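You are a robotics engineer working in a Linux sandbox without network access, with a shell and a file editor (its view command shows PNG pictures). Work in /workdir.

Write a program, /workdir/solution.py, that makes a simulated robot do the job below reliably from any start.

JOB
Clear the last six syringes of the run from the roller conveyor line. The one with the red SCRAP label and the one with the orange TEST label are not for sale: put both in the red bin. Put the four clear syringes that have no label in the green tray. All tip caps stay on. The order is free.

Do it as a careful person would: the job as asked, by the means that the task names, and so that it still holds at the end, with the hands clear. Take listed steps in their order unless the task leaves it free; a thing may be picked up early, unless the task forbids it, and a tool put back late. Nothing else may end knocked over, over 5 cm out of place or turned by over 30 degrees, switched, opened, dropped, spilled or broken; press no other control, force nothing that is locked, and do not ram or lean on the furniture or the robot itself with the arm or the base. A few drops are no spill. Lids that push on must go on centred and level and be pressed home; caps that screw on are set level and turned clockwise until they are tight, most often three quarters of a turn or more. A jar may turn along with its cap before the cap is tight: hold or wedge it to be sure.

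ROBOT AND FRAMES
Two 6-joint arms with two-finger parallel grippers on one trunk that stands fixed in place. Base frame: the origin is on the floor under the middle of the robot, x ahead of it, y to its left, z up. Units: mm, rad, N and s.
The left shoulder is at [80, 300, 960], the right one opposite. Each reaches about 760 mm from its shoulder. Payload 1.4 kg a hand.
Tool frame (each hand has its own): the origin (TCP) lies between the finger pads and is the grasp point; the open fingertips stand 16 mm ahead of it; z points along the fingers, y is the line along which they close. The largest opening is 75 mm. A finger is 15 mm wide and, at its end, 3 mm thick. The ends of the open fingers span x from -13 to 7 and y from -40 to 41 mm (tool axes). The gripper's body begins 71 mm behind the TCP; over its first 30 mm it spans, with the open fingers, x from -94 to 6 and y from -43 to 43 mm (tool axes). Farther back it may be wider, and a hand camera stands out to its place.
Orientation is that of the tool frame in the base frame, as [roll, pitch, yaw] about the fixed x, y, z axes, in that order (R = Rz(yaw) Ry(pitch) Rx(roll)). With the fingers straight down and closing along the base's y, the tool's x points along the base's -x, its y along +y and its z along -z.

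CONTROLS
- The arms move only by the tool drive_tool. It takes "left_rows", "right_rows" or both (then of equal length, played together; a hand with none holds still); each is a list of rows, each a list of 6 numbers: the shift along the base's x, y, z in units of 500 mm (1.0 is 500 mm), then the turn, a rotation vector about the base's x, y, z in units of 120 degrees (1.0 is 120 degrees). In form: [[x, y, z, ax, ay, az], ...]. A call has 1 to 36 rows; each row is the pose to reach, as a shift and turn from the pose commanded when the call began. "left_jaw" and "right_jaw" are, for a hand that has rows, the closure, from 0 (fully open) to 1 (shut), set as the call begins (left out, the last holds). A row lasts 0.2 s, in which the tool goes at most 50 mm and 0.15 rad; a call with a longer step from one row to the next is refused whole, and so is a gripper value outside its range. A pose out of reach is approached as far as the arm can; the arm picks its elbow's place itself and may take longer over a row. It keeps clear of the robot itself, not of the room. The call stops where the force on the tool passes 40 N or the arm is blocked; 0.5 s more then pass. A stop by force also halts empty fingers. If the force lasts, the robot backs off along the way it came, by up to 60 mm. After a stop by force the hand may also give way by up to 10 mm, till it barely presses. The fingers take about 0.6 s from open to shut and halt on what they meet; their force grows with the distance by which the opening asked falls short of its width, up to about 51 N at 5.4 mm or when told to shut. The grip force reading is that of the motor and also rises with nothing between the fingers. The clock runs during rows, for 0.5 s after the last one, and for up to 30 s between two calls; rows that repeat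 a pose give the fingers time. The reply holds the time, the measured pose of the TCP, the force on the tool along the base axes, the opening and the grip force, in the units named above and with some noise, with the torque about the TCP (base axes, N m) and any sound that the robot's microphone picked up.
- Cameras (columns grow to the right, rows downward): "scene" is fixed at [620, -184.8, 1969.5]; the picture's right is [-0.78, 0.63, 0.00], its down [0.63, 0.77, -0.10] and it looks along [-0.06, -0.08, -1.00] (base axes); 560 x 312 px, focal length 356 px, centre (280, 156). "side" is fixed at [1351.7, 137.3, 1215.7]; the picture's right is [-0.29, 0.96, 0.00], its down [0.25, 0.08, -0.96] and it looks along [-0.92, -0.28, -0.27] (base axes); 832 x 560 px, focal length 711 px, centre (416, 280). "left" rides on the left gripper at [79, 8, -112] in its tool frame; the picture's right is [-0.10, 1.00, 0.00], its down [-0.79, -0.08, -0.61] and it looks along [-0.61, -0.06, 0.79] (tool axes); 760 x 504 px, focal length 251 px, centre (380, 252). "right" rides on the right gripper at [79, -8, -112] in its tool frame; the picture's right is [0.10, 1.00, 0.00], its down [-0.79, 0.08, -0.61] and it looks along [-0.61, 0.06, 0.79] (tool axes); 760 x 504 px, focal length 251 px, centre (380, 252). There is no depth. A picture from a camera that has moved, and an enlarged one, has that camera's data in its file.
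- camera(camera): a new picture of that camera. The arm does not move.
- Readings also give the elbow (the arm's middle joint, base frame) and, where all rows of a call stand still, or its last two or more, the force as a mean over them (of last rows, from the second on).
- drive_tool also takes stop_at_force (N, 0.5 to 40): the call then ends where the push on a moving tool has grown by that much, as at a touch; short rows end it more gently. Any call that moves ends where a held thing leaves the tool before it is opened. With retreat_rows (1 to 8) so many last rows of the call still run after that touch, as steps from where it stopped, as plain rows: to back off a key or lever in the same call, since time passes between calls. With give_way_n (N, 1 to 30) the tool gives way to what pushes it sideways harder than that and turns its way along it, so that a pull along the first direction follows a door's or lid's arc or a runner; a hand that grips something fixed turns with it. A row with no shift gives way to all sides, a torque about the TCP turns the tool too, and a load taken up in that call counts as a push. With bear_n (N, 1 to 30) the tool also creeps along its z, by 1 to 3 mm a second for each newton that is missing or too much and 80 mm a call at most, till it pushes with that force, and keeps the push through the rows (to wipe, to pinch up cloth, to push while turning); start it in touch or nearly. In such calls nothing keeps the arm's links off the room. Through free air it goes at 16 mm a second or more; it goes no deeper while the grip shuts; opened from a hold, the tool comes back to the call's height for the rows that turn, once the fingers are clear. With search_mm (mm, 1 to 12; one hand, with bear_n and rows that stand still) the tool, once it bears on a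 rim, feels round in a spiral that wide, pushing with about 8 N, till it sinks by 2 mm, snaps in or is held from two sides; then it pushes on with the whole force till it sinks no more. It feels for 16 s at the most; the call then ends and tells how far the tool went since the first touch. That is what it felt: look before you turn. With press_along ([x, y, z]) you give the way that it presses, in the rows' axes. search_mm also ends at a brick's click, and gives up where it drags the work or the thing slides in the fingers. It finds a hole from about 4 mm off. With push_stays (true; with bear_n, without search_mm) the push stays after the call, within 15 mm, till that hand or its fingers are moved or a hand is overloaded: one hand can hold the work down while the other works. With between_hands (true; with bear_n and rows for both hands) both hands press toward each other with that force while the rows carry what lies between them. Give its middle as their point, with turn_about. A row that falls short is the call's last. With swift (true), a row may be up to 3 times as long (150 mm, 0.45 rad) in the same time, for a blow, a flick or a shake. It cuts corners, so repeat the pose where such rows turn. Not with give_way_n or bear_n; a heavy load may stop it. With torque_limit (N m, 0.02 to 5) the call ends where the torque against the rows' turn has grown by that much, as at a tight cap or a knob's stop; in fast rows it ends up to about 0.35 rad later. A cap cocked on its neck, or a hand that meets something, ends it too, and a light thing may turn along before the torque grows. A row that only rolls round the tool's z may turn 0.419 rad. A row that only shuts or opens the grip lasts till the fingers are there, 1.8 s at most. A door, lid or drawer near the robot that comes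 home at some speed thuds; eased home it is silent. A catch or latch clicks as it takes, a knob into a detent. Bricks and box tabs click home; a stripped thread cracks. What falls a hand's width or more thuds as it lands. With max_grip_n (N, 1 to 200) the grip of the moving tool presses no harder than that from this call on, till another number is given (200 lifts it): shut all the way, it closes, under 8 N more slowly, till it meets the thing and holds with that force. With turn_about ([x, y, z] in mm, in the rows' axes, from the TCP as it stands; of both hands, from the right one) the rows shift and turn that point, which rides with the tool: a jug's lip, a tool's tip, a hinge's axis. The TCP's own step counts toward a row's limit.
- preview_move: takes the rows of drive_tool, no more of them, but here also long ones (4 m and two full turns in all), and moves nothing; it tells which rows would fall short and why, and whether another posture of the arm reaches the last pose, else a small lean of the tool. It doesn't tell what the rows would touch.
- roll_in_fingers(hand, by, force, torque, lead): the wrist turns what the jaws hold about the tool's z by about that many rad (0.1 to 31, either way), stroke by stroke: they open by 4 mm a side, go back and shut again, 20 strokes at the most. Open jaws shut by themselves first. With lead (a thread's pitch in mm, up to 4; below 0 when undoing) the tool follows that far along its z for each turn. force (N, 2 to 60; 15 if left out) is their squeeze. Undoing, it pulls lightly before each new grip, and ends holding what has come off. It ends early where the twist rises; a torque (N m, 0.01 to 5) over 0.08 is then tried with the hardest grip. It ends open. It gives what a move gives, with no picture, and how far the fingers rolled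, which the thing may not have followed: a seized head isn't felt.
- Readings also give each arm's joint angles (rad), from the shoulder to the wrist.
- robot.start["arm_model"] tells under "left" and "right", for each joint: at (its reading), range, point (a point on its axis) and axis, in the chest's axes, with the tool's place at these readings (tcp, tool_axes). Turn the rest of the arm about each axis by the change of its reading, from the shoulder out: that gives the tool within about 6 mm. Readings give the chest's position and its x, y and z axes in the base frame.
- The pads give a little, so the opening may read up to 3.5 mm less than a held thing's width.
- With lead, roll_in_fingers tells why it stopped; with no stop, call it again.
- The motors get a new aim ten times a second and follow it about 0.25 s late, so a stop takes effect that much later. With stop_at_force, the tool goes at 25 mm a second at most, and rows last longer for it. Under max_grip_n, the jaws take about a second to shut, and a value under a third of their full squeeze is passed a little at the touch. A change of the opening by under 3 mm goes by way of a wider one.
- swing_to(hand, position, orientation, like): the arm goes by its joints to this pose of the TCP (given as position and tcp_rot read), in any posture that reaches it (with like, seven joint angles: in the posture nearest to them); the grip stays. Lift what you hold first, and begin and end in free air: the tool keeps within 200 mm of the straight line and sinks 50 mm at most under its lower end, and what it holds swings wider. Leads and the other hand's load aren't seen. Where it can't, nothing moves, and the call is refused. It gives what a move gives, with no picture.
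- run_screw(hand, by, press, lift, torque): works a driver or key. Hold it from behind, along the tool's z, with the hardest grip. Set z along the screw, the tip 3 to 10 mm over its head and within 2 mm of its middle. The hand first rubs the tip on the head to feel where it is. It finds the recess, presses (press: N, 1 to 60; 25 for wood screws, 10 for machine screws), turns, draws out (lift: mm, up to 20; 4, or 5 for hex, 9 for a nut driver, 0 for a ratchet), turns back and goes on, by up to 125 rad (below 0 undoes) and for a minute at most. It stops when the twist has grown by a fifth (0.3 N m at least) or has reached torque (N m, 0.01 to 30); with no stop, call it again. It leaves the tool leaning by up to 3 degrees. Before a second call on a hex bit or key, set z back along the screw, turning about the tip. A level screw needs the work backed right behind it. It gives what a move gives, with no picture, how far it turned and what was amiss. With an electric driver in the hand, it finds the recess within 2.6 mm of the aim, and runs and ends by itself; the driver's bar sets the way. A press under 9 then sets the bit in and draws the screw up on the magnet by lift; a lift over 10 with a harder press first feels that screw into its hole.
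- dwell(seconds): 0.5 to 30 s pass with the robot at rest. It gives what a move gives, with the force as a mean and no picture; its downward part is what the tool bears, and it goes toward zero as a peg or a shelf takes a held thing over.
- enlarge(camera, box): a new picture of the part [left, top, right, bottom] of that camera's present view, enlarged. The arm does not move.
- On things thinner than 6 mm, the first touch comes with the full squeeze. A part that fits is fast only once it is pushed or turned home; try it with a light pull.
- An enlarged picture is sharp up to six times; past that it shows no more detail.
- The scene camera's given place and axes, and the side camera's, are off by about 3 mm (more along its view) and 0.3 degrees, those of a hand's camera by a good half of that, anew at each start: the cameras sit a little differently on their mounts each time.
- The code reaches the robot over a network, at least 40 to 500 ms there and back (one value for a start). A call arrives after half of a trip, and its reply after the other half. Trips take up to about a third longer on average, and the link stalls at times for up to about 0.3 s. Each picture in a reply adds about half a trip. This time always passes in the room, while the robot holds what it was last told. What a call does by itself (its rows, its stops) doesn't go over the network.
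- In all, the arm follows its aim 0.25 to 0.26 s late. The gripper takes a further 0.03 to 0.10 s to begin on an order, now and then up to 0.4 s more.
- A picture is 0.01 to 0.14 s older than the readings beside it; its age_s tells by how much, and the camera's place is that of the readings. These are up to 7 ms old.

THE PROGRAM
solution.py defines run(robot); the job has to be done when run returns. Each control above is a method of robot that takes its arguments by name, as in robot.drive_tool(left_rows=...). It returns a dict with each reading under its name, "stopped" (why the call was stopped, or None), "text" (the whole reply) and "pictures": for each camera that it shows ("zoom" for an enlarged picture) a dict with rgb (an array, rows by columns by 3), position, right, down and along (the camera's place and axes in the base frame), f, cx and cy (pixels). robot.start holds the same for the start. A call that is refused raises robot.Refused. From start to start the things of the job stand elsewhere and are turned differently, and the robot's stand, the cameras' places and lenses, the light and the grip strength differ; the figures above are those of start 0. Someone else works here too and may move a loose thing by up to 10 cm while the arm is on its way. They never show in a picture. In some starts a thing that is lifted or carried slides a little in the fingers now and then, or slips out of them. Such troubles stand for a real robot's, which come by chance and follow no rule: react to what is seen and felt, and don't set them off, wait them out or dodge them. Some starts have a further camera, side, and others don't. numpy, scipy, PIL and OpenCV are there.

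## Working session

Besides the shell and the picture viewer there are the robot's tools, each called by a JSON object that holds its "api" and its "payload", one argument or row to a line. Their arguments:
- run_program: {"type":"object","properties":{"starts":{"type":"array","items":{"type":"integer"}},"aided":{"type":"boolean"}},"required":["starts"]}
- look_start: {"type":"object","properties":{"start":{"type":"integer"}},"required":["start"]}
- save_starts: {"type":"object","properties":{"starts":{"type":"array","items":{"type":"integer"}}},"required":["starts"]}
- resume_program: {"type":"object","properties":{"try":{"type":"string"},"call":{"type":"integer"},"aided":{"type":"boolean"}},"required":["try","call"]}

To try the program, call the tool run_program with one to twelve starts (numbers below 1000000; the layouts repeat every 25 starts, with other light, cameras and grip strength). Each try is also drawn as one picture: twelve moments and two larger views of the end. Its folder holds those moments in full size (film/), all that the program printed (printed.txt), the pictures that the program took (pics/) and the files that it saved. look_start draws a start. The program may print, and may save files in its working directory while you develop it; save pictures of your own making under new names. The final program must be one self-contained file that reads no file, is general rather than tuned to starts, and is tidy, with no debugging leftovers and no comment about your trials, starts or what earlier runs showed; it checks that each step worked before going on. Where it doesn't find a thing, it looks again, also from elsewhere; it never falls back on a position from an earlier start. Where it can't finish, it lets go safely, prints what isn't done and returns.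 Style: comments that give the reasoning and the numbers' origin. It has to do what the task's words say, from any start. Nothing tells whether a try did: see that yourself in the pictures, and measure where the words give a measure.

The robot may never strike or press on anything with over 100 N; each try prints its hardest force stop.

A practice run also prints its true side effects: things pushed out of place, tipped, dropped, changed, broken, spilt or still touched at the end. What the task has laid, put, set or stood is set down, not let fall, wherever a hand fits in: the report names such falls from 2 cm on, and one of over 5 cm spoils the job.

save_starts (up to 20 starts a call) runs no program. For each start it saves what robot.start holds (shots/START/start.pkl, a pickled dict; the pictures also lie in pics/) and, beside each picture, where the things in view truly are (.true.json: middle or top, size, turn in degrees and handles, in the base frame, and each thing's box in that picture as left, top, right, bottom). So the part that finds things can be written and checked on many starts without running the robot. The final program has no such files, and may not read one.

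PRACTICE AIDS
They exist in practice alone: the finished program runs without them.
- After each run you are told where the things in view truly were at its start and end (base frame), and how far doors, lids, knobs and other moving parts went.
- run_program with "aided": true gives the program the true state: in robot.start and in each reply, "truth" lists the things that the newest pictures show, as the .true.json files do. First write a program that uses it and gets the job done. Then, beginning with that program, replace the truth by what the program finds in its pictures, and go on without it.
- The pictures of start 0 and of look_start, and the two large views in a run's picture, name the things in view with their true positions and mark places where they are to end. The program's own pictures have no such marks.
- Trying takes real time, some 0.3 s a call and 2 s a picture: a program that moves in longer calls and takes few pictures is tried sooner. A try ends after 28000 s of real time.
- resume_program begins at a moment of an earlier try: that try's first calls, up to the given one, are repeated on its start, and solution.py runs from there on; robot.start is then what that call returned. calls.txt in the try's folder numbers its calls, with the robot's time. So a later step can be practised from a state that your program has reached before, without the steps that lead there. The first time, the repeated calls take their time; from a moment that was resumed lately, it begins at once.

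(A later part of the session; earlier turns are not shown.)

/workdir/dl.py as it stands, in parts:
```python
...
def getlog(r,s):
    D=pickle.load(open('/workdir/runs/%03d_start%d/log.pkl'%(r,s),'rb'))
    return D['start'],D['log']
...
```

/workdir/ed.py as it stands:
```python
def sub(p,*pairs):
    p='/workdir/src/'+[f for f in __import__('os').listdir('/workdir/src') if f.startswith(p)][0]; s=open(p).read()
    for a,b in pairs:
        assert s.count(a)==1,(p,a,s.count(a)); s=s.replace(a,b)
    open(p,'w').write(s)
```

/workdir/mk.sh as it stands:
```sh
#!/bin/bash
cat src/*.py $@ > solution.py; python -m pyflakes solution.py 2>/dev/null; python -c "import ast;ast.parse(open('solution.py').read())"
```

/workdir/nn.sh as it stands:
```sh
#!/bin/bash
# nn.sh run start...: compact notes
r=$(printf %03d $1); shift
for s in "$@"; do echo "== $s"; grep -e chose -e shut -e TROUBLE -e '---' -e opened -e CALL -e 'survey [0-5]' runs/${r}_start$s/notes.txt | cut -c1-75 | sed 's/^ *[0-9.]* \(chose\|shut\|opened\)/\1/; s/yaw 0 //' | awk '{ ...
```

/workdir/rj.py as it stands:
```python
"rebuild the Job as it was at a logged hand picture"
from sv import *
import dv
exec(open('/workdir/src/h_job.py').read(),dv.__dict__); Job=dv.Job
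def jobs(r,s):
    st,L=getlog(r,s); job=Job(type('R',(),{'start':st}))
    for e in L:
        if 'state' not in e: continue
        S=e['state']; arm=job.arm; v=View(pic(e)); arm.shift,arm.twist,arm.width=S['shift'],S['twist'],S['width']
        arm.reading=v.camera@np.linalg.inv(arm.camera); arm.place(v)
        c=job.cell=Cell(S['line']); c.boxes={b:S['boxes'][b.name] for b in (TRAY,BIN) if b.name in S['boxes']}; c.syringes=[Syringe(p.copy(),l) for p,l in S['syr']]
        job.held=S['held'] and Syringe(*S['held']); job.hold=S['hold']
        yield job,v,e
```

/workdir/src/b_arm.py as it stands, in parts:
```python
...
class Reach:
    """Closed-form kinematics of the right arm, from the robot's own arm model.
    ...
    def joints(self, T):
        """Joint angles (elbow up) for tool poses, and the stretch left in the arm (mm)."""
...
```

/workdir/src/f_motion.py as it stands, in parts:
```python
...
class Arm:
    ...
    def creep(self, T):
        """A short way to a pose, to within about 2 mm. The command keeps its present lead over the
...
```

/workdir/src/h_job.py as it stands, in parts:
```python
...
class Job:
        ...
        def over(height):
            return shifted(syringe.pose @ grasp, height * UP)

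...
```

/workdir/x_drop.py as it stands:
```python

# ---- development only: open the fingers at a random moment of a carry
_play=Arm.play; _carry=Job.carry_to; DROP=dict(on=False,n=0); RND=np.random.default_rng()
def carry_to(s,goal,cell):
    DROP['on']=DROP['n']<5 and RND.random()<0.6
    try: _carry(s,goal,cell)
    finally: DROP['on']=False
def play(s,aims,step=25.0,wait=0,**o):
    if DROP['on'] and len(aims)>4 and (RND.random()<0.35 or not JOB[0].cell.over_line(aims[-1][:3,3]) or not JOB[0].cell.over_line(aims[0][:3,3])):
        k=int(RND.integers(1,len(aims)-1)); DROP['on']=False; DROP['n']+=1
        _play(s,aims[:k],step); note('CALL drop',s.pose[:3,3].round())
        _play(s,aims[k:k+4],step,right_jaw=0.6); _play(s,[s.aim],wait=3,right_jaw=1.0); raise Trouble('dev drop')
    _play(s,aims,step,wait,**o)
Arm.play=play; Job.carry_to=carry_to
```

{"api": "run_program", "payload": {
  "starts": [76,70,73,85,72,81,125,138]
}}

```text
start 76: the program ran to its end; ended at 330 s after 196 calls; force stops 0; side effects: none; picture: runs/019_start76/film.png
truly, at the start (base frame, mm): syringe middle [521.0, -568.0, 890.0], turned 0.0 degrees; syringe tray middle [636.0, -345.0, 870.0], turned 179.0 degrees; syringe middle [394.0, -567.0, 890.0], turned 0.0 degrees; syringe middle [331.0, -566.0, 890.0], turned 0.0 degrees; syringe middle [267.0, -567.0, 890.0], turned 0.0 degrees; test syringe middle [458.0, -563.0, 890.0], turned 180.0 degrees; reject bin middle [635.0, -175.0, 897.0], turned 90.0 degrees; scrap syringe middle [204.0, -563.0, 890.0], turned 180.0 degrees; syringe plunger middle [204.0, -584.0, 890.0], slid to -0.0 (shut 0.0, open 66.0); tip cap middle [203.0, -497.0, 890.0], turned 180.0 degrees; syringe plunger middle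 [267.0, -588.0, 890.0], slid to 0.0 (shut 0.0, open 66.0); tip cap middle [267.0, -501.0, 891.0], turned 0.0 degrees; syringe plunger middle [331.0, -587.0, 890.0], slid to 0.0 (shut 0.0, open 66.0); tip cap middle [331.0, -500.0, 891.0], turned 0.0 degrees; roller chain middle [346.0, -560.0, 879.0], slid to -0.0 (shut -4.0, open 36.0); syringe plunger middle [394.0, -588.0, 890.0], slid to -0.0 (shut 0.0, open 66.0)
truly, at the end (base frame, mm): syringe middle [590.0, -331.0, 875.0], turned 179.0 degrees; syringe tray middle [636.0, -345.0, 870.0], turned 179.0 degrees; syringe middle [659.0, -336.0, 875.0], turned 173.0 degrees; syringe middle [619.0, -351.0, 875.0], turned -9.0 degrees; syringe middle [689.0, -351.0, 875.0], turned 2.0 degrees; test syringe middle [648.0, -163.0, 875.0], turned -88.0 degrees; reject bin middle [635.0, -175.0, 897.0], turned 90.0 degrees; scrap syringe middle [648.0, -202.0, 875.0], turned -79.0 degrees; tip cap middle [582.0, -164.0, 872.0], turned -88.0 degrees; tip cap middle [584.0, -216.0, 872.0], turned -79.0 degrees; syringe plunger middle [591.0, -310.0, 876.0], slid to 0.0 (shut 0.0, open 66.0)
truly, parts that move: syringe plunger slides from 0 (shut) to 66 (open) mm: -0 at the start, -0 to -0 on the way, 0 at the end; roller chain slides from -4 (shut) to 36 (open) mm: -0 at the start, -0 to -0 on the way, -0 at the end; conveyor emergency stop slides from 0 (shut) to 8 (open) mm: 0 at the start, 0 to 0 on the way, 0 at the end; speed dial turns from 0 (shut) to 100 (open) degrees: 50 at the start, 50 to 50 on the way, 50 at the end
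Done: 4 of 4 syringes seen in the green tray.
Done: 2 of 2 syringes seen in the red bin.

start 70: the program ran to its end; ended at 267 s after 196 calls; force stops 0; side effects: none; picture: runs/019_start70/film.png
truly, at the start (base frame, mm): syringe middle [521.0, -568.0, 890.0], turned 0.0 degrees; syringe tray middle [625.0, -343.0, 870.0], turned 179.0 degrees; syringe middle [394.0, -567.0, 890.0], turned 0.0 degrees; syringe middle [331.0, -566.0, 890.0], turned 0.0 degrees; syringe middle [267.0, -567.0, 890.0], turned 0.0 degrees; test syringe middle [458.0, -563.0, 890.0], turned 180.0 degrees; reject bin middle [635.0, -175.0, 897.0], turned 90.0 degrees; scrap syringe middle [204.0, -563.0, 890.0], turned 180.0 degrees; tip cap middle [203.0, -497.0, 890.0], turned 180.0 degrees; syringe plunger middle [204.0, -584.0, 890.0], slid to -0.0 (shut 0.0, open 66.0); tip cap middle [267.0, -501.0, 891.0], turned 0.0 degrees; syringe plunger middle [267.0, -588.0, 890.0], slid to 0.0 (shut 0.0, open 66.0); tip cap middle [331.0, -500.0, 891.0], turned 0.0 degrees; syringe plunger middle [331.0, -587.0, 890.0], slid to 0.0 (shut 0.0, open 66.0); roller chain middle [346.0, -560.0, 879.0], slid to -0.0 (shut -4.0, open 36.0); tip cap middle [394.0, -501.0, 891.0], turned 0.0 degrees
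truly, at the end (base frame, mm): syringe middle [603.0, -332.0, 875.0], turned 178.0 degrees; syringe tray middle [622.0, -343.0, 870.0], turned 179.0 degrees; syringe middle [572.0, -350.0, 875.0], turned -4.0 degrees; syringe middle [673.0, -351.0, 875.0], turned -2.0 degrees; syringe middle [645.0, -334.0, 875.0], turned 179.0 degrees; test syringe middle [646.0, -162.0, 875.0], turned -86.0 degrees; reject bin middle [635.0, -175.0, 897.0], turned 90.0 degrees; scrap syringe middle [642.0, -203.0, 875.0], turned -86.0 degrees; tip cap middle [580.0, -165.0, 872.0], turned -86.0 degrees; tip cap middle [577.0, -209.0, 872.0], turned -86.0 degrees; tip cap middle [576.0, -284.0, 872.0], turned -4.0 degrees
truly, parts that move: syringe plunger slides from 0 (shut) to 66 (open) mm: -0 at the start, -0 to -0 on the way, 0 at the end; roller chain slides from -4 (shut) to 36 (open) mm: -0 at the start, -0 to -0 on the way, -0 at the end; conveyor emergency stop slides from 0 (shut) to 8 (open) mm: 0 at the start, 0 to 0 on the way, 0 at the end; speed dial turns from 0 (shut) to 100 (open) degrees: 50 at the start, 50 to 50 on the way, 50 at the end
Done: 4 of 4 syringes seen in the green tray.
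Done: 2 of 2 syringes seen in the red bin.

start 73: the program ran to its end; ended at 310 s after 200 calls; force stops 0; side effects: none; picture: runs/019_start73/film.png
truly, at the start (base frame, mm): syringe middle [571.0, -568.0, 890.0], turned 0.0 degrees; syringe tray middle [660.0, -332.0, 872.0], turned 18.0 degrees; syringe middle [444.0, -567.0, 890.0], turned 0.0 degrees; syringe middle [381.0, -566.0, 890.0], turned 0.0 degrees; syringe middle [317.0, -567.0, 890.0], turned 0.0 degrees; test syringe middle [508.0, -563.0, 890.0], turned 180.0 degrees; reject bin middle [651.0, -113.0, 897.0], turned -3.0 degrees; scrap syringe middle [254.0, -563.0, 890.0], turned 180.0 degrees; tip cap middle [253.0, -497.0, 890.0], turned 180.0 degrees; syringe plunger middle [254.0, -584.0, 890.0], slid to -0.0 (shut 0.0, open 66.0); tip cap middle [317.0, -501.0, 891.0], turned 0.0 degrees; syringe plunger middle [317.0, -588.0, 890.0], slid to 0.0 (shut 0.0, open 66.0); tip cap middle [381.0, -500.0, 891.0], turned 0.0 degrees; syringe plunger middle [381.0, -587.0, 890.0], slid to 0.0 (shut 0.0, open 66.0); roller chain middle [396.0, -560.0, 879.0], slid to -0.0 (shut -4.0, open 36.0); tip cap middle [444.0, -501.0, 891.0], turned 0.0 degrees
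truly, at the end (base frame, mm): syringe middle [621.0, -357.0, 878.0], turned 19.0 degrees; syringe tray middle [660.0, -332.0, 872.0], turned 18.0 degrees; syringe middle [654.0, -346.0, 877.0], turned 15.0 degrees; syringe middle [684.0, -333.0, 876.0], turned 15.0 degrees; syringe middle [711.0, -306.0, 875.0], turned -159.0 degrees; test syringe middle [698.0, -100.0, 875.0], turned 177.0 degrees; reject bin middle [651.0, -113.0, 897.0], turned -4.0 degrees; scrap syringe middle [671.0, -95.0, 875.0], turned 4.0 degrees
truly, parts that move: syringe plunger slides from 0 (shut) to 66 (open) mm: -0 at the start, -0 to -0 on the way, -0 at the end; roller chain slides from -4 (shut) to 36 (open) mm: -0 at the start, -0 to -0 on the way, -0 at the end; conveyor emergency stop slides from 0 (shut) to 8 (open) mm: 0 at the start, 0 to 0 on the way, 0 at the end; speed dial turns from 0 (shut) to 100 (open) degrees: 50 at the start, 50 to 50 on the way, 50 at the end
Done: 4 of 4 syringes seen in the green tray.
Done: 2 of 2 syringes seen in the red bin.

start 85: the program ran to its end; ended at 290 s after 210 calls; force stops 1, the hardest at 40 N; side effects: none; picture: runs/019_start85/film.png
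truly, at the start (base frame, mm): syringe middle [521.0, -568.0, 890.0], turned 0.0 degrees; syringe tray middle [621.0, -348.0, 872.0], turned -178.0 degrees; syringe middle [394.0, -567.0, 890.0], turned 0.0 degrees; syringe middle [331.0, -566.0, 890.0], turned 0.0 degrees; syringe middle [267.0, -567.0, 890.0], turned 0.0 degrees; test syringe middle [458.0, -563.0, 890.0], turned 180.0 degrees; reject bin middle [626.0, -175.0, 897.0], turned -91.0 degrees; scrap syringe middle [204.0, -563.0, 890.0], turned 180.0 degrees; tip cap middle [203.0, -497.0, 890.0], turned 180.0 degrees; syringe plunger middle [204.0, -584.0, 890.0], slid to -0.0 (shut 0.0, open 66.0); tip cap middle [267.0, -501.0, 891.0], turned 0.0 degrees; syringe plunger middle [267.0, -588.0, 890.0], slid to 0.0 (shut 0.0, open 66.0); tip cap middle [331.0, -500.0, 891.0], turned 0.0 degrees; syringe plunger middle [331.0, -587.0, 890.0], slid to 0.0 (shut 0.0, open 66.0); roller chain middle [346.0, -560.0, 879.0], slid to -0.0 (shut -4.0, open 36.0); tip cap middle [394.0, -501.0, 891.0], turned 0.0 degrees
truly, at the end (base frame, mm): syringe middle [643.0, -336.0, 876.0], turned -179.0 degrees; syringe tray middle [621.0, -348.0, 872.0], turned -178.0 degrees; syringe middle [572.0, -352.0, 877.0], turned 1.0 degrees; syringe middle [602.0, -334.0, 876.0], turned 177.0 degrees; syringe middle [670.0, -354.0, 877.0], turned 9.0 degrees; test syringe middle [638.0, -178.0, 875.0], turned 84.0 degrees; reject bin middle [625.0, -172.0, 897.0], turned -92.0 degrees; scrap syringe middle [640.0, -144.0, 875.0], turned -92.0 degrees; tip cap middle [574.0, -140.0, 872.0], turned -92.0 degrees; tip cap middle [572.0, -173.0, 872.0], turned 84.0 degrees; tip cap middle [569.0, -286.0, 873.0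], turned 1.0 degrees
truly, parts that move: syringe plunger slides from 0 (shut) to 66 (open) mm: -0 at the start, -0 to -0 on the way, 0 at the end; roller chain slides from -4 (shut) to 36 (open) mm: -0 at the start, -0 to -0 on the way, -0 at the end; speed dial turns from 0 (shut) to 100 (open) degrees: 50 at the start, 50 to 50 on the way, 50 at the end; conveyor emergency stop slides from 0 (shut) to 8 (open) mm: 0 at the start, 0 to 0 on the way, 0 at the end
 67.8 CALL 52 stopped in row 2 (right hand): the force on the tool passed its limit at 40 N (the readings are from after the stop); the commanded pose is now the measured one e
Backing off, since a move was stopped (stopped in row 2 (right hand): the force on the tool passed its limit at 40 N (the readings are from after the stop); the commanded pose is now the measured one).
Done: 4 of 4 syringes seen in the green tray.
Done: 2 of 2 syringes seen in the red bin.

start 72: the program ran to its end; ended at 275 s after 203 calls; force stops 0; side effects: none; picture: runs/019_start72/film.png
truly, at the start (base frame, mm): syringe middle [521.0, -568.0, 890.0], turned 0.0 degrees; syringe tray middle [600.0, -331.0, 870.0], turned -168.0 degrees; syringe middle [394.0, -567.0, 890.0], turned 0.0 degrees; syringe middle [331.0, -566.0, 890.0], turned 0.0 degrees; syringe middle [267.0, -567.0, 890.0], turned 0.0 degrees; test syringe middle [458.0, -563.0, 890.0], turned 180.0 degrees; reject bin middle [586.0, -118.0, 897.0], turned -175.0 degrees; scrap syringe middle [204.0, -563.0, 890.0], turned 180.0 degrees; tip cap middle [203.0, -497.0, 890.0], turned 180.0 degrees; syringe plunger middle [204.0, -584.0, 890.0], slid to -0.0 (shut 0.0, open 66.0); tip cap middle [267.0, -501.0, 891.0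], turned 0.0 degrees; syringe plunger middle [267.0, -588.0, 890.0], slid to 0.0 (shut 0.0, open 66.0); tip cap middle [331.0, -500.0, 891.0], turned 0.0 degrees; syringe plunger middle [331.0, -587.0, 890.0], slid to 0.0 (shut 0.0, open 66.0); roller chain middle [346.0, -560.0, 879.0], slid to -0.0 (shut -4.0, open 36.0); tip cap middle [394.0, -501.0, 891.0], turned 0.0 degrees
truly, at the end (base frame, mm): syringe middle [553.0, -352.0, 875.0], turned 12.0 degrees; syringe tray middle [600.0, -331.0, 870.0], turned -168.0 degrees; syringe middle [585.0, -342.0, 875.0], turned 11.0 degrees; syringe middle [621.0, -334.0, 875.0], turned 10.0 degrees; syringe middle [650.0, -312.0, 875.0], turned -169.0 degrees; test syringe middle [624.0, -101.0, 875.0], turned 13.0 degrees; reject bin middle [586.0, -118.0, 897.0], turned -174.0 degrees; scrap syringe middle [594.0, -105.0, 875.0], turned 16.0 degrees; tip cap middle [544.0, -287.0, 872.0], turned 12.0 degrees; syringe plunger middle [587.0, -85.0, 876.0], slid to -0.0 (shut 0.0, open 66.0); tip cap middle [571.0, -278.0, 872.0], turned 11.0 degrees; tip cap middle [615.0, -167.0, 872.0], turned 16.0 degrees; syringe plunger middle [620.0, -81.0, 876.0], slid to -0.0 (shut 0.0, open 66.0); tip cap middle [606.0, -269.0, 872.0], turned 10.0 degrees
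truly, parts that move: syringe plunger slides from 0 (shut) to 66 (open) mm: -0 at the start, -0 to -0 on the way, -0 at the end; roller chain slides from -4 (shut) to 36 (open) mm: -0 at the start, -0 to -0 on the way, -0 at the end; conveyor emergency stop slides from 0 (shut) to 8 (open) mm: 0 at the start, 0 to 0 on the way, 0 at the end; speed dial turns from 0 (shut) to 100 (open) degrees: 50 at the start, 50 to 50 on the way, 50 at the end
Done: 4 of 4 syringes seen in the green tray.
Done: 2 of 2 syringes seen in the red bin.

start 81: the program ran to its end; ended at 265 s after 189 calls; force stops 0; side effects: none; picture: runs/019_start81/film.png
truly, at the start (base frame, mm): syringe middle [471.0, -568.0, 890.0], turned 0.0 degrees; syringe tray middle [568.0, -341.0, 870.0], turned 2.0 degrees; syringe middle [344.0, -567.0, 890.0], turned 0.0 degrees; syringe middle [281.0, -566.0, 890.0], turned 0.0 degrees; syringe middle [217.0, -567.0, 890.0], turned 0.0 degrees; test syringe middle [408.0, -563.0, 890.0], turned 180.0 degrees; reject bin middle [585.0, -175.0, 897.0], turned 90.0 degrees; scrap syringe middle [154.0, -563.0, 890.0], turned 180.0 degrees; tip cap middle [153.0, -497.0, 890.0], turned 180.0 degrees; syringe plunger middle [154.0, -584.0, 890.0], slid to -0.0 (shut 0.0, open 66.0); tip cap middle [217.0, -501.0, 891.0], turned 0.0 degrees; syringe plunger middle [217.0, -588.0, 890.0], slid to 0.0 (shut 0.0, open 66.0); tip cap middle [281.0, -500.0, 891.0], turned 0.0 degrees; syringe plunger middle [281.0, -587.0, 890.0], slid to 0.0 (shut 0.0, open 66.0); roller chain middle [296.0, -560.0, 879.0], slid to -0.0 (shut -4.0, open 36.0); tip cap middle [344.0, -501.0, 891.0], turned 0.0 degrees
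truly, at the end (base frame, mm): syringe middle [550.0, -352.0, 875.0], turned 5.0 degrees; syringe tray middle [568.0, -341.0, 870.0], turned 2.0 degrees; syringe middle [583.0, -348.0, 875.0], turned 1.0 degrees; syringe middle [518.0, -349.0, 875.0], turned -6.0 degrees; syringe middle [613.0, -347.0, 875.0], turned 3.0 degrees; test syringe middle [598.0, -147.0, 875.0], turned -83.0 degrees; reject bin middle [585.0, -175.0, 897.0], turned 90.0 degrees; scrap syringe middle [595.0, -191.0, 875.0], turned -90.0 degrees; tip cap middle [532.0, -145.0, 872.0], turned -83.0 degrees; tip cap middle [529.0, -191.0, 872.0], turned -90.0 degrees; tip cap middle [516.0, -283.0, 872.0], turned -7.0 degrees; tip cap middle [547.0, -286.0, 872.0], turned 5.0 degrees; syringe plunger middle [519.0, -370.0, 876.0], slid to 0.0 (shut 0.0, open 66.0); sponge middle [680.0, -20.0, 876.0]; tip cap middle [581.0, -282.0, 872.0], turned 1.0 degrees; syringe plunger middle [619.0, -147.0, 876.0], slid to -0.0 (shut 0.0, open 66.0)
truly, parts that move: syringe plunger slides from 0 (shut) to 66 (open) mm: -0 at the start, -0 to -0 on the way, -0 at the end; roller chain slides from -4 (shut) to 36 (open) mm: -0 at the start, -0 to -0 on the way, -0 at the end; conveyor emergency stop slides from 0 (shut) to 8 (open) mm: 0 at the start, 0 to 0 on the way, 0 at the end; speed dial turns from 0 (shut) to 100 (open) degrees: 50 at the start, 50 to 50 on the way, 50 at the end
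Done: 4 of 4 syringes seen in the green tray.
Done: 2 of 2 syringes seen in the red bin.

start 125: the program ran to its end; ended at 326 s after 261 calls; force stops 0; side effects: none; picture: runs/019_start125/film.png
truly, at the start (base frame, mm): syringe middle [770.0, -316.0, 890.0], turned 45.0 degrees; syringe tray middle [683.0, -89.0, 872.0], turned 115.0 degrees; syringe middle [680.0, -405.0, 890.0], turned 45.0 degrees; syringe middle [634.0, -450.0, 890.0], turned 45.0 degrees; syringe middle [589.0, -495.0, 890.0], turned 45.0 degrees; test syringe middle [722.0, -357.0, 890.0], turned -135.0 degrees; reject bin middle [573.0, 42.0, 897.0], turned 135.0 degrees; scrap syringe middle [542.0, -537.0, 890.0], turned -135.0 degrees; sponge middle [530.0, 219.0, 876.0]; tip cap middle [543.0, -448.0, 891.0], turned 45.0 degrees; tip cap middle [495.0, -490.0, 890.0], turned -135.0 degrees; tip cap middle [587.0, -403.0, 891.0], turned 45.0 degrees; tip cap middle [633.0, -359.0, 891.0], turned 45.0 degrees; tip cap middle [675.0, -311.0, 890.0], turned -135.0 degrees; roller chain middle [641.0, -434.0, 879.0], slid to -0.0 (shut -4.0, open 36.0); syringe plunger middle [604.0, -510.0, 890.0], slid to 0.0 (shut 0.0, open 66.0)
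truly, at the end (base frame, mm): syringe middle [668.0, -33.0, 875.0], turned -77.0 degrees; syringe tray middle [683.0, -89.0, 872.0], turned 115.0 degrees; syringe middle [687.0, -68.0, 876.0], turned 113.0 degrees; syringe middle [698.0, -94.0, 877.0], turned 112.0 degrees; syringe middle [712.0, -126.0, 878.0], turned 115.0 degrees; test syringe middle [563.0, 71.0, 875.0], turned -49.0 degrees; reject bin middle [573.0, 43.0, 897.0], turned 135.0 degrees; scrap syringe middle [593.0, 41.0, 875.0], turned -46.0 degrees; sponge middle [530.0, 219.0, 876.0]; syringe plunger middle [580.0, 84.0, 876.0], slid to 0.0 (shut 0.0, open 66.0); tip cap middle [512.0, 30.0, 872.0], turned -49.0 degrees; syringe plunger middle [608.0, 55.0, 876.0], slid to -0.0 (shut 0.0, open 66.0); tip cap middle [546.0, -6.0, 872.0], turned -46.0 degrees; kitchen scale middle [746.0, 350.0, 869.0], turned 135.0 degrees; kitchen scale tare button middle [768.0, 450.0, 879.0], slid to -0.0 (shut 0.0, open 2.0); tip cap middle [607.0, -58.0, 873.0], turned -77.0 degrees
truly, parts that move: roller chain slides from -4 (shut) to 36 (open) mm: -0 at the start, -0 to -0 on the way, -0 at the end; syringe plunger slides from 0 (shut) to 66 (open) mm: 0 at the start, 0 to 0 on the way, -0 at the end; kitchen scale tare button slides from 0 (shut) to 2 (open) mm: -0 at the start, -0 to -0 on the way, -0 at the end; conveyor emergency stop slides from 0 (shut) to 8 (open) mm: 0 at the start, 0 to 0 on the way, 0 at the end
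Done: 4 of 4 syringes seen in the green tray.
Done: 2 of 2 syringes seen in the red bin.

start 138: the program ran to its end; ended at 421 s after 267 calls; force stops 0; side effects: none; picture: runs/019_start138/film.png
truly, at the start (base frame, mm): syringe middle [770.0, -316.0, 890.0], turned 45.0 degrees; syringe tray middle [659.0, -92.0, 870.0], turned 135.0 degrees; syringe middle [680.0, -405.0, 890.0], turned 45.0 degrees; syringe middle [634.0, -450.0, 890.0], turned 45.0 degrees; syringe middle [589.0, -495.0, 890.0], turned 45.0 degrees; test syringe middle [722.0, -357.0, 890.0], turned -135.0 degrees; reject bin middle [497.0, 47.0, 897.0], turned -145.0 degrees; scrap syringe middle [542.0, -537.0, 890.0], turned -135.0 degrees; sponge middle [530.0, 219.0, 876.0]; tip cap middle [543.0, -448.0, 891.0], turned 45.0 degrees; tip cap middle [495.0, -490.0, 890.0], turned -135.0 degrees; tip cap middle [587.0, -403.0, 891.0], turned 45.0 degrees; tip cap middle [633.0, -359.0, 891.0], turned 45.0 degrees; roller chain middle [641.0, -434.0, 879.0], slid to -0.0 (shut -4.0, open 36.0); tip cap middle [675.0, -311.0, 890.0], turned -135.0 degrees; syringe plunger middle [604.0, -510.0, 890.0], slid to 0.0 (shut 0.0, open 66.0)
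truly, at the end (base frame, mm): syringe middle [696.0, -114.0, 875.0], turned 128.0 degrees; syringe tray middle [656.0, -88.0, 870.0], turned 134.0 degrees; syringe middle [653.0, -66.0, 875.0], turned 133.0 degrees; syringe middle [675.0, -92.0, 875.0], turned 133.0 degrees; syringe middle [629.0, -45.0, 875.0], turned 135.0 degrees; test syringe middle [505.0, 69.0, 875.0], turned 47.0 degrees; reject bin middle [497.0, 47.0, 897.0], turned -145.0 degrees; scrap syringe middle [525.0, 83.0, 875.0], turned 37.0 degrees; sponge middle [530.0, 219.0, 876.0]; syringe plunger middle [512.0, 99.0, 876.0], slid to 0.0 (shut 0.0, open 66.0); syringe plunger middle [490.0, 83.0, 876.0], slid to 0.0 (shut 0.0, open 66.0); tip cap middle [552.0, 22.0, 872.0], turned 47.0 degrees; tip cap middle [567.0, 32.0, 872.0], turned 37.0 degrees; kitchen scale middle [746.0, 350.0, 869.0], turned 135.0 degrees; tip cap middle [582.0, -91.0, 872.0], turned 136.0 degrees; kitchen scale tare button middle [768.0, 450.0, 879.0], slid to -0.0 (shut 0.0, open 2.0)
truly, parts that move: roller chain slides from -4 (shut) to 36 (open) mm: -0 at the start, -0 to -0 on the way, -0 at the end; syringe plunger slides from 0 (shut) to 66 (open) mm: 0 at the start, 0 to 0 on the way, 0 at the end; kitchen scale tare button slides from 0 (shut) to 2 (open) mm: -0 at the start, -0 to -0 on the way, -0 at the end; conveyor emergency stop slides from 0 (shut) to 8 (open) mm: 0 at the start, 0 to 0 on the way, 0 at the end
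Done: 4 of 4 syringes seen in the green tray.
Done: 2 of 2 syringes seen in the red bin.
```

```bash
cd /workdir; ./nn.sh 19 76 70 73 85 72 81 125 138 | cut -c1-200; grep -v fit_from runs/019_start85/notes.txt | awk '$1>=45 && $1<=100' | grep -v -e 'fit -' -e spot | cut -c1-110
```

```text
== 76
chose 0 -45 roll 0 cost 5 | 4.6 --- [ 449. -550. 890.] True 18.0 | chose 0 -45 roll 0 cost 5 | shut 16.8 [ 0.6 -1.4 0.4] | opened 25.0 | 
chose 0 -45 roll 0 cost 12 | 62.8 --- [ 513. -555. 890.] False 18.0 | chose 0 -45 roll 0 cost 12 | shut 16.9 [0.7 0.2 1. ] | opened 25.0 | 
chose -15 -22 roll 0 cost 1 | 116.6 --- [ 386. -554. 890.] False 18.0 | chose -15 -22 roll 0 cost 1 | shut 17.0 [-0.1 -1.6 -0.1] | opened 24.4 | 
chose -15 -15 roll 0 cost 1 | 167.0 --- [ 322. -554. 890.] False 18.0 | chose -15 -15 roll 0 cost 1 | shut 16.8 [-0.5 -0.4 -0.3] | opened 24.8 | 
chose -15 -15 roll 0 cost 1 | 214.1 --- [ 259. -554. 890.] False 18.0 | chose -15 -15 roll 0 cost 1 | shut 16.8 [ 0.1 -0.9 -0.5] | opened 25.1 | 
chose 0 -38 roll 0 cost 3 | 261.6 --- [ 195. -550. 890.] True 18.0 | chose 0 -38 roll 0 cost 3 | shut 17.0 [-0.4 -3.4 -0.8] | opened 25.2 | 
== 70
chose -15 -45 roll 0 cost 6 | 4.5 --- [ 523. -556. 890.] False 18.0 | chose -15 -45 roll 0 cost 6 | shut 16.6 [-0.3 -1.4 0.2] | opened 24.8 | 
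chose 0 -45 roll 0 cost 5 | 46.6 --- [ 460. -556. 890.] True 18.0 | chose 0 -45 roll 0 cost 5 | shut 16.8 [ 0.4 -1.6 0.1] | opened 24.9 | 
chose -15 -22 roll 0 cost 1 | 93.4 --- [ 396. -561. 890.] False 18.0 | chose -15 -22 roll 0 cost 1 | shut 16.9 [-1. -1.1 1. ] | opened 25.0 | 
chose -30 -22 roll 0 cost 2 | 131.5 --- [ 333. -559. 890.] False 18.0 | chose -30 -22 roll 0 cost 2 | shut 16.9 [-0.5 -1.3 0.3] | opened 25.0 | 
chose -15 -15 roll 0 cost 1 | 172.7 --- [ 269. -553. 890.] False 18.0 | chose -15 -15 roll 0 cost 1 | shut 17.1 [-0.2 -0.4 -1.4] | opened 24.9 | 
chose 0 -38 roll 0 cost 3 | 216.1 --- [ 206. -556. 890.] True 18.0 | chose 0 -38 roll 0 cost 3 | shut 17.0 [-1.6 -3. -0.1] | opened 25.0 | 
== 73
chose 12 -45 roll -7 cost 40 | 4.5 --- [ 582. -564. 890.] False 18.0 | chose 12 -45 roll -7 cost 40 | shut 16.3 [-1.2 -2.5 2.1] | opened 25.2 | 
chose -15 -45 roll 0 cost 5 | 52.5 --- [ 519. -557. 890.] True 18.0 | chose -15 -45 roll 0 cost 5 | shut 16.8 [ 1.5 -0.5 1.2] | opened 25.0 | 
chose 0 -30 roll 0 cost 2 | 110.6 --- [ 455. -560. 890.] False 18.0 | chose 0 -30 roll 0 cost 2 | shut 16.8 [-0.2 -0.3 1.3] | opened 24.7 | 
chose -15 -22 roll 0 cost 1 | 155.3 --- [ 392. -560. 890.] False 18.0 | chose -15 -22 roll 0 cost 1 | shut 16.6 [-0.4 -1.1 0.6] | opened 25.8 | 
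chose -15 0 roll 0 cost 2 | 200.8 --- [ 328. -562. 890.] False 18.0 | chose -15 0 roll 0 cost 2 | shut 17.0 [-0.2 -0.9 0.2] | opened 24.8 | 
chose 12 -30 roll 0 cost 3 | 247.5 --- [ 265. -558. 890.] True 18.0 | chose 12 -30 roll 0 cost 3 | shut 16.8 [ 0. -2. -1.1] | opened 25.1 | 
== 85
chose 0 -38 roll 0 cost 3 | 4.5 --- [ 454. -551. 890.] True 18.0 | chose 0 -38 roll 0 cost 3 | shut 17.1 [ 1.9 -1.5 -1.6] | opened 25.2 | 
chose -15 -38 roll 0 cost 4 | 52.3 --- [ 518. -556. 890.] False 18.0 | chose -15 -38 roll 0 cost 4 | 67.8 CALL 52 stopped in row 2 (right hand): the force on the tool passed i | 67.8 TROUBLE a move wa
chose -15 -38 roll 0 cost 4 | 81.6 --- [ 518. -556. 890.] False 18.0 | chose -15 -38 roll 0 cost 4 | shut 17.0 [-0.8 -1.3 1.3] | opened 25.0 | 
chose -15 -15 roll 0 cost 1 | 122.1 --- [ 391. -548. 890.] False 18.0 | chose -15 -15 roll 0 cost 1 | shut 16.9 [-0.2 0.1 -3.3] | opened 24.7 | 
chose -15 -15 roll 0 cost 1 | 161.0 --- [ 328. -547. 890.] False 18.0 | chose -15 -15 roll 0 cost 1 | shut 16.7 [ 0.3 -0.7 -3.2] | opened 25.0 | 
chose -15 0 roll 0 cost 2 | 202.3 --- [ 264. -554. 890.] False 18.0 | chose -15 0 roll 0 cost 2 | shut 16.9 [-0.3 -0.1 -1.2] | opened 25.0 | 
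chose 0 -38 roll 0 cost 3 | 240.9 --- [ 200. -548. 890.] True 18.0 | chose 0 -38 roll 0 cost 3 | shut 16.9 [-0.1 -1.9 1. ] | opened 25.0 | 
== 72
chose 0 -30 roll 0 cost 2 | 4.5 --- [ 462. -546. 890.] True 18.0 | chose 0 -30 roll 0 cost 2 | shut 16.8 [-0.5 -0.5 -2.9] | opened 25.0 | 
chose 0 -38 roll 0 cost 7 | 57.6 --- [ 525. -549. 890.] False 18.0 | chose 0 -38 roll 0 cost 7 | shut 17.0 [ 0.3 -1. 0.4] | opened 24.9 | 
chose -15 -22 roll 0 cost 1 | 94.9 --- [ 398. -549. 890.] False 18.0 | chose -15 -22 roll 0 cost 1 | shut 17.0 [-0.2 -1.2 -0. ] | opened 24.7 | 
chose -15 -22 roll 0 cost 1 | 133.7 --- [ 335. -549. 890.] False 18.0 | chose -15 -22 roll 0 cost 1 | shut 16.8 [ 0.2 -1.4 0. ] | opened 24.9 | 
chose -15 -7 roll 0 cost 1 | 173.7 --- [ 271. -549. 890.] False 18.0 | chose -15 -7 roll 0 cost 1 | shut 16.9 [-0.7 -0.9 -2.2] | opened 24.7 | 
chose 0 -30 roll 0 cost 2 | 217.7 --- [ 208. -548. 890.] True 18.0 | chose 0 -30 roll 0 cost 2 | shut 16.6 [-0. -1.5 -1.5] | opened 24.9 | 
== 81
chose 0 -30 roll 0 cost 2 | 4.5 --- [ 405. -547. 890.] True 18.0 | chose 0 -30 roll 0 cost 2 | shut 17.1 [ 0.2 -1.1 -2.8] | opened 24.9 | 
chose -15 -22 roll 0 cost 2 | 54.3 --- [ 469. -559. 890.] False 18.0 | chose -15 -22 roll 0 cost 2 | shut 16.9 [ 0. -0.5 -1. ] | opened 24.6 | 
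chose -15 -15 roll 0 cost 1 | 91.7 --- [ 342. -557. 890.] False 18.0 | chose -15 -15 roll 0 cost 1 | shut 16.9 [ 0.4 -1.7 -0.8] | opened 25.0 | 
chose -15 -15 roll 0 cost 1 | 133.1 --- [ 278. -557. 890.] False 18.0 | chose -15 -15 roll 0 cost 1 | shut 17.1 [-2.7 0.1 -0.6] | opened 24.9 | 
chose -15 -15 roll 0 cost 0 | 173.2 --- [ 215. -550. 890.] False 18.0 | chose -15 -15 roll 0 cost 0 | shut 16.9 [-1.6 -1.1 -0.8] | opened 24.9 | 
chose 0 -30 roll 0 cost 2 | 215.1 --- [ 151. -552. 890.] True 18.0 | chose 0 -30 roll 0 cost 2 | shut 16.9 [-0.5 -2.2 -0.8] | opened 24.8 | 
== 125
chose 22 -45 roll 0 cost 15 | 3.6 --- [ 673. -404. 890.] False 18.0 | chose 22 -45 roll 0 cost 15 | shut 16.8 [ 1.6 -2.1 0.6] | opened 24.7 | 
chose 22 -45 roll 0 cost 9 | 39.7 --- [ 627. -449. 890.] False 18.0 | chose 22 -45 roll 0 cost 9 | shut 16.9 [ 2.8 -1.3 0.7] | opened 24.9 | 
chose 22 -45 roll 0 cost 9 | 75.0 --- [ 582. -493. 890.] False 18.0 | chose 22 -45 roll 0 cost 9 | shut 16.8 [ 2.8 -2.5 1.2] | opened 24.8 | 
chose 0 -45 roll 0 cost 5 | 111.1 --- [ 534. -535. 890.] True 18.0 | chose 0 -45 roll 0 cost 5 | shut 16.7 [ 2.4 -2.9 1. ] | opened 25.0 | 
chose 52 -45 roll -20 cost 88 | 155.9 --- [ 763. -316. 890.] False 7.5 | chose 52 -45 roll -20 cost 88 | shut 7.1 [0.7 0.2 2.2] | opened 24.9 | 
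chose 22 -45 roll 0 cost 9 | 199.4 --- [ 427. -653. 890.] False 18.0 | chose 22 -45 roll 0 cost 9 | shut 16.9 [ 2.7 -2. 1.4] | opened 24.8 | 
chose 52 -45 roll -5 cost 43 | 238.3 --- [ 715. -357. 890.] True 7.5 | chose 52 -45 roll -5 cost 43 | shut 6.9 [ 0.2 -0.3 -6.8] | opened 24.8 | 
chose 0 -45 roll 0 cost 5 | 277.4 --- [ 431. -657. 890.] True 18.0 | chose 0 -45 roll 0 cost 5 | shut 16.8 [ 1.8 -2.7 1.1] | opened 24.5 | 
== 138
chose 22 -45 roll 0 cost 15 | 4.0 --- [ 673. -407. 890.] False 18.0 | chose 22 -45 roll 0 cost 15 | shut 16.8 [ 0.8 -1.8 1.7] | opened 24.9 | 
chose 12 -45 roll 0 cost 7 | 48.7 --- [ 628. -452. 890.] False 18.0 | chose 12 -45 roll 0 cost 7 | shut 16.7 [ 2. -0.5 0.3] | opened 24.8 | 
chose 0 -45 roll 0 cost 5 | 94.0 --- [ 583. -497. 890.] False 18.0 | chose 0 -45 roll 0 cost 5 | shut 16.7 [ 2. -0.6 0.8] | opened 25.1 | 
chose -15 -30 roll 0 cost 2 | 140.1 --- [ 536. -539. 890.] True 18.0 | chose -15 -30 roll 0 cost 2 | shut 17.0 [ 1.8 -0.3 -0.6] | opened 25.1 | 
chose 58 -45 roll -5 cost 47 | 203.2 --- [ 715. -359. 890.] True 7.5 | chose 58 -45 roll -5 cost 47 | shut 5.5 [ 0.9 0.5 -3.3] | opened 24.2 | 
chose 12 -22 roll 0 cost 3 | 251.2 --- [ 431. -659. 890.] True 18.0 | chose 12 -22 roll 0 cost 3 | shut 16.7 [ 1.5 -1.4 -0.6] | opened 24.9 | 
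chose 52 -45 roll -22 cost 89 | 312.3 --- [ 763. -317. 890.] False 7.5 | chose 52 -45 roll -22 cost 89 | shut 7.9 [ 4.1 -0.6 -6.5] | opened 24.8 | 
chose 12 -45 roll 0 cost 7 | 367.1 --- [ 430. -658. 890.] False 18.0 | chose 12 -45 roll 0 cost 7 | shut 16.9 [ 3.6 -2.3 0.5] | opened 25.0 | 
 45.8 opened 25.2
 52.3 survey 6 [(619.0, -347.0, 91), (625.0, -173.0, -1)]
 52.3 chose -15 -38 yaw 0 roll 0 cost 4
 52.3 --- [ 518. -556.  890.] False 18.0
 52.3 chose -15 -38 yaw 0 roll 0 cost 4
 62.6  fit 15 sight* 0.91 0.49 [-0.4 -1.5  0.6] [-0.1 -0.1 -0.1]
 62.6  fit 16 search_syringe* 0.97 0.94 [0.  1.1 0. ] [0. 0. 0.]
 62.6  fit 17 search_syringe* 0.44 0.13 [14.  -3.9  0.1] [ 3.1 -0.   2.8]
 62.6 grasp [-60. -37.  -0.] -10.0 36.0
 65.2  fit 18 sight* 0.85 0.29 [ 0.5 -0.6 -0.3] [ 0.1  0.  -0. ]
 65.2  fit 19 sight_syringe* 0.78 0.35 [-0.1 -0.1  0. ] [0. 0. 0.]
 67.8 CALL 52 stopped in row 2 (right hand): the force on the tool passed its limit at 40 N (the readings are 
 67.8 TROUBLE a move was stopped (stopped in row 2 (right hand): the force on the tool passed its limit at 40 
 81.6 survey 6 [(619.0, -347.0, 91), (625.0, -173.0, -1)]
 81.6 chose -15 -38 yaw 0 roll 0 cost 4
 81.6 --- [ 518. -556.  890.] False 18.0
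 81.6 chose -15 -38 yaw 0 roll 0 cost 4
 91.6  fit 20 sight* 0.91 0.42 [-0.3  0.5  0.3] [-0.   0.1  0.1]
 91.6  fit 21 search_syringe* 0.99 1.00 [0.  0.6 0. ] [0. 0. 0.]
 91.6  fit 22 search_syringe* 0.51 0.31 [14.3 -6.9 -1.4] [ 2.6 -0.   2.4]
 91.6 grasp [-60. -37.  -0.] -10.0 35.0
 94.0  fit 23 sight* 0.86 0.36 [ 0.3 -0.4 -0.4] [-0. -0. -0.]
 94.0  fit 24 sight_syringe* 0.80 0.51 [-0.1  0.1  0. ] [0. 0. 0.]
 96.6 pressed [ 0.  -1.4  1.8]
 99.1 shut 17.0 [-0.8 -1.3  1.3]
```

```bash
cd /workdir; cat > calls2.py <<'E'
from rj import *
np.set_printoptions(suppress=True,precision=1,linewidth=200)
r,s,t0,t1=map(float,sys.argv[1:5]); st,L=getlog(int(r),int(s)); R=Reach(st); now=0
for e in L:
    now=e.get('time',now)
    if t0<=now<=t1 and e['name']=='drive_tool':
        rows=np.array(e['kw']['right_rows']); q=np.array(e['right_joint angles'])
        print(e['n'],now,len(rows),rows[-1,:3]*500,rows[-1,3:]*120,'->',e['right_position'],e['right_width'],e['right_ft_force'],np.round(q*1000)[[0,1,3,4,5,6]].astype(int),'stretch %.1f'%R.joints(rd(e))[1],'|',(e['stopped'] or '')[:30])
E
python calls2.py 19 85 60 100
python - <<'E'
from rj import *
for d in sorted(glob.glob('runs/01[79]_start*')):
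    r,s=int(d[5:8]),int(d.split('start')[1]); st,L=getlog(r,s); D=[e for e in L if e['name']=='drive_tool']
    print(r,s,'press forces',[round(np.linalg.norm(a['right_ft_force'])) for a,b in zip(D,D[1:]) if b['kw'].get('right_jaw')==1.0],'max',max(round(np.linalg.norm(a['right_ft_force'])) for a in D))
E
```

```text
46 62.6 30 [ 308.8 -468.6  -74.2] [  -0.5  -20.6 -142. ] -> [520.7, -574.4, 961.2] 34.0 [-10.2, 4.4, -3.2] [-431  810  829 1091 2133 1040] stretch 22.7 | 
48 64.0 2 [ -0.3  -0.5 -16.4] [ 0.3  0.6 -0.1] -> [520.0, -574.2, 944.2] 34.0 [-3.9, 2.2, -0.6] [-433  824  866 1065 2133 1047] stretch 25.2 | 
49 65.2 3 [ -1.4  -3.5 -10.7] [-0.3  0.3 -0.6] -> [518.8, -577.8, 934.6] 34.0 [0.7, -0.8, 1.0] [-436  827  895 1035 2140 1054] stretch 27.8 | 
51 66.8 3 [ -0.4  -0.5 -11.7] [-0.1  0.4  0.4] -> [517.8, -578.7, 921.2] 34.0 [0.4, 0.2, 0.8] [-438  833  939  993 2143 1047] stretch 31.6 | 
52 67.8 2 [ 3.3  1.8 -8.1] [ 0.2 -1.8 -0.2] -> [522.3, -577.6, 914.9] 34.0 [-6.2, 2.1, -1.1] [-433  834  965  956 2145 1052] stretch 34.1 | stopped in row 2 (right hand):
53 69.7 5 [0. 0. 0.] [0. 0. 0.] -> [521.7, -578.7, 915.2] 41.5 [0.2, -0.6, 0.3] [-435  834  963  956 2145 1052] stretch 33.9 | 
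54 72.7 12 [-0.6 -1.1 73.2] [-0.5 -0.9 -0.1] -> [520.6, -578.7, 988.9] 41.5 [-1.3, 1.1, -1.1] [-436  895  559 1279 2145 1052] stretch 6.8 | 
55 77.1 19 [-112.4  163.9   14.9] [ 4.7  2.4 35.7] -> [407.3, -417.7, 1001.0] 41.5 [4.7, -2.1, 3.2] [-250   35 1758  852 1901  660] stretch 141.6 | 
56 81.6 19 [-197.9  291.6   25.1] [ -3.3  11.6 106.8] -> [211.4, -126.2, 1026.5] 41.5 [0.8, -0.6, -0.7] [ 831 -360 1944 1138 1527  -42] stretch 176.3 | 
65 91.6 30 [ 307.7 -456.1  -69.9] [  -1.8  -19.8 -141.8] -> [518.0, -576.0, 962.8] 34.1 [-9.0, 3.8, -3.8] [-436  801  838 1091 2131 1040] stretch 23.1 | 
67 92.8 1 [ -0.3   1.1 -16.7] [0.5 0.9 0.1] -> [518.5, -576.4, 947.4] 34.1 [-13.2, 4.8, -2.8] [-436  822  853 1077 2133 1049] stretch 24.4 | 
68 94.0 3 [ -0.2  -2.3 -13.9] [-0.2  0.6 -0.3] -> [519.1, -578.3, 935.2] 34.1 [1.4, 0.0, 1.8] [-438  833  887 1038 2136 1047] stretch 26.9 | 
70 95.4 2 [ 1.1  1.6 -4.4] [-0.6 -0.6  0.1] -> [518.4, -578.5, 919.5] 34.1 [6.1, -2.7, 1.3] [-436  836  941  990 2147 1051] stretch 31.6 | 
71 96.6 3 [  0.3  -0.7 -10.7] [ 0.4 -0.7  0.5] -> [519.1, -579.9, 915.0] 34.0 [10.5, -3.6, 6.4] [-438  827  979  949 2147 1045] stretch 35.0 | 
72 99.1 5 [0. 0. 0.] [0. 0. 0.] -> [518.3, -579.8, 914.5] 17.0 [-0.7, 2.4, 0.1] [-438  815 1002  930 2149 1045] stretch 37.5 | 
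17 55 press forces [4, 6, 8, 9, 9, 10] max 15
17 56 press forces [7, 8, 9, 9, 11, 11] max 14
17 57 press forces [7, 6, 1, 9, 10, 10] max 14
17 58 press forces [8, 9, 6, 8, 9, 10] max 16
17 59 press forces [5, 10, 7, 7, 8, 8] max 14
17 60 press forces [5, 11, 7, 10, 6, 6, 9, 5] max 16
17 61 press forces [8, 2, 7, 9, 10, 9] max 16
17 62 press forces [11, 6, 6, 8, 8, 9] max 15
17 64 press forces [10, 10, 9, 9, 9, 7] max 15
17 65 press forces [5, 8, 7, 9, 9, 7] max 15
17 66 press forces [4, 8, 9, 9, 4, 8, 12] max 16
17 67 press forces [5, 4, 6, 7, 8, 10] max 15
19 125 press forces [8, 7, 5, 5, 2, 4, 3, 4] max 16
19 138 press forces [5, 8, 4, 5, 10, 7, 7, 6] max 15
19 70 press forces [5, 6, 9, 10, 8, 8] max 15
19 72 press forces [9, 8, 7, 9, 8, 8] max 16
19 73 press forces [9, 5, 6, 8, 7, 7] max 16
19 76 press forces [6, 6, 8, 8, 8, 10] max 13
19 81 press forces [6, 11, 8, 8, 9, 9] max 16
19 85 press forces [5, 13, 7, 7, 8, 10] max 16
```

```bash
cd /workdir; python - <<'E'
from ed import sub
sub('f',('    def creep(self, T):','    def creep(self, T, step=10.0):'),('self.play([command], step=10.0, wait=1)','self.play([command], step, wait=1)'))
sub('h',('arm.creep(over(-pinch.press))','arm.creep(over(-pinch.press), step=4.0)'))
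E
cp -r src old/v19; sed -i "s/DROP\['n'\]<5 and RND.random()<0.6/DROP['n']<2 and RND.random()<0.45/" x_drop.py; ./mk.sh dev.py x_drop.py
```

```text
(no output)
```

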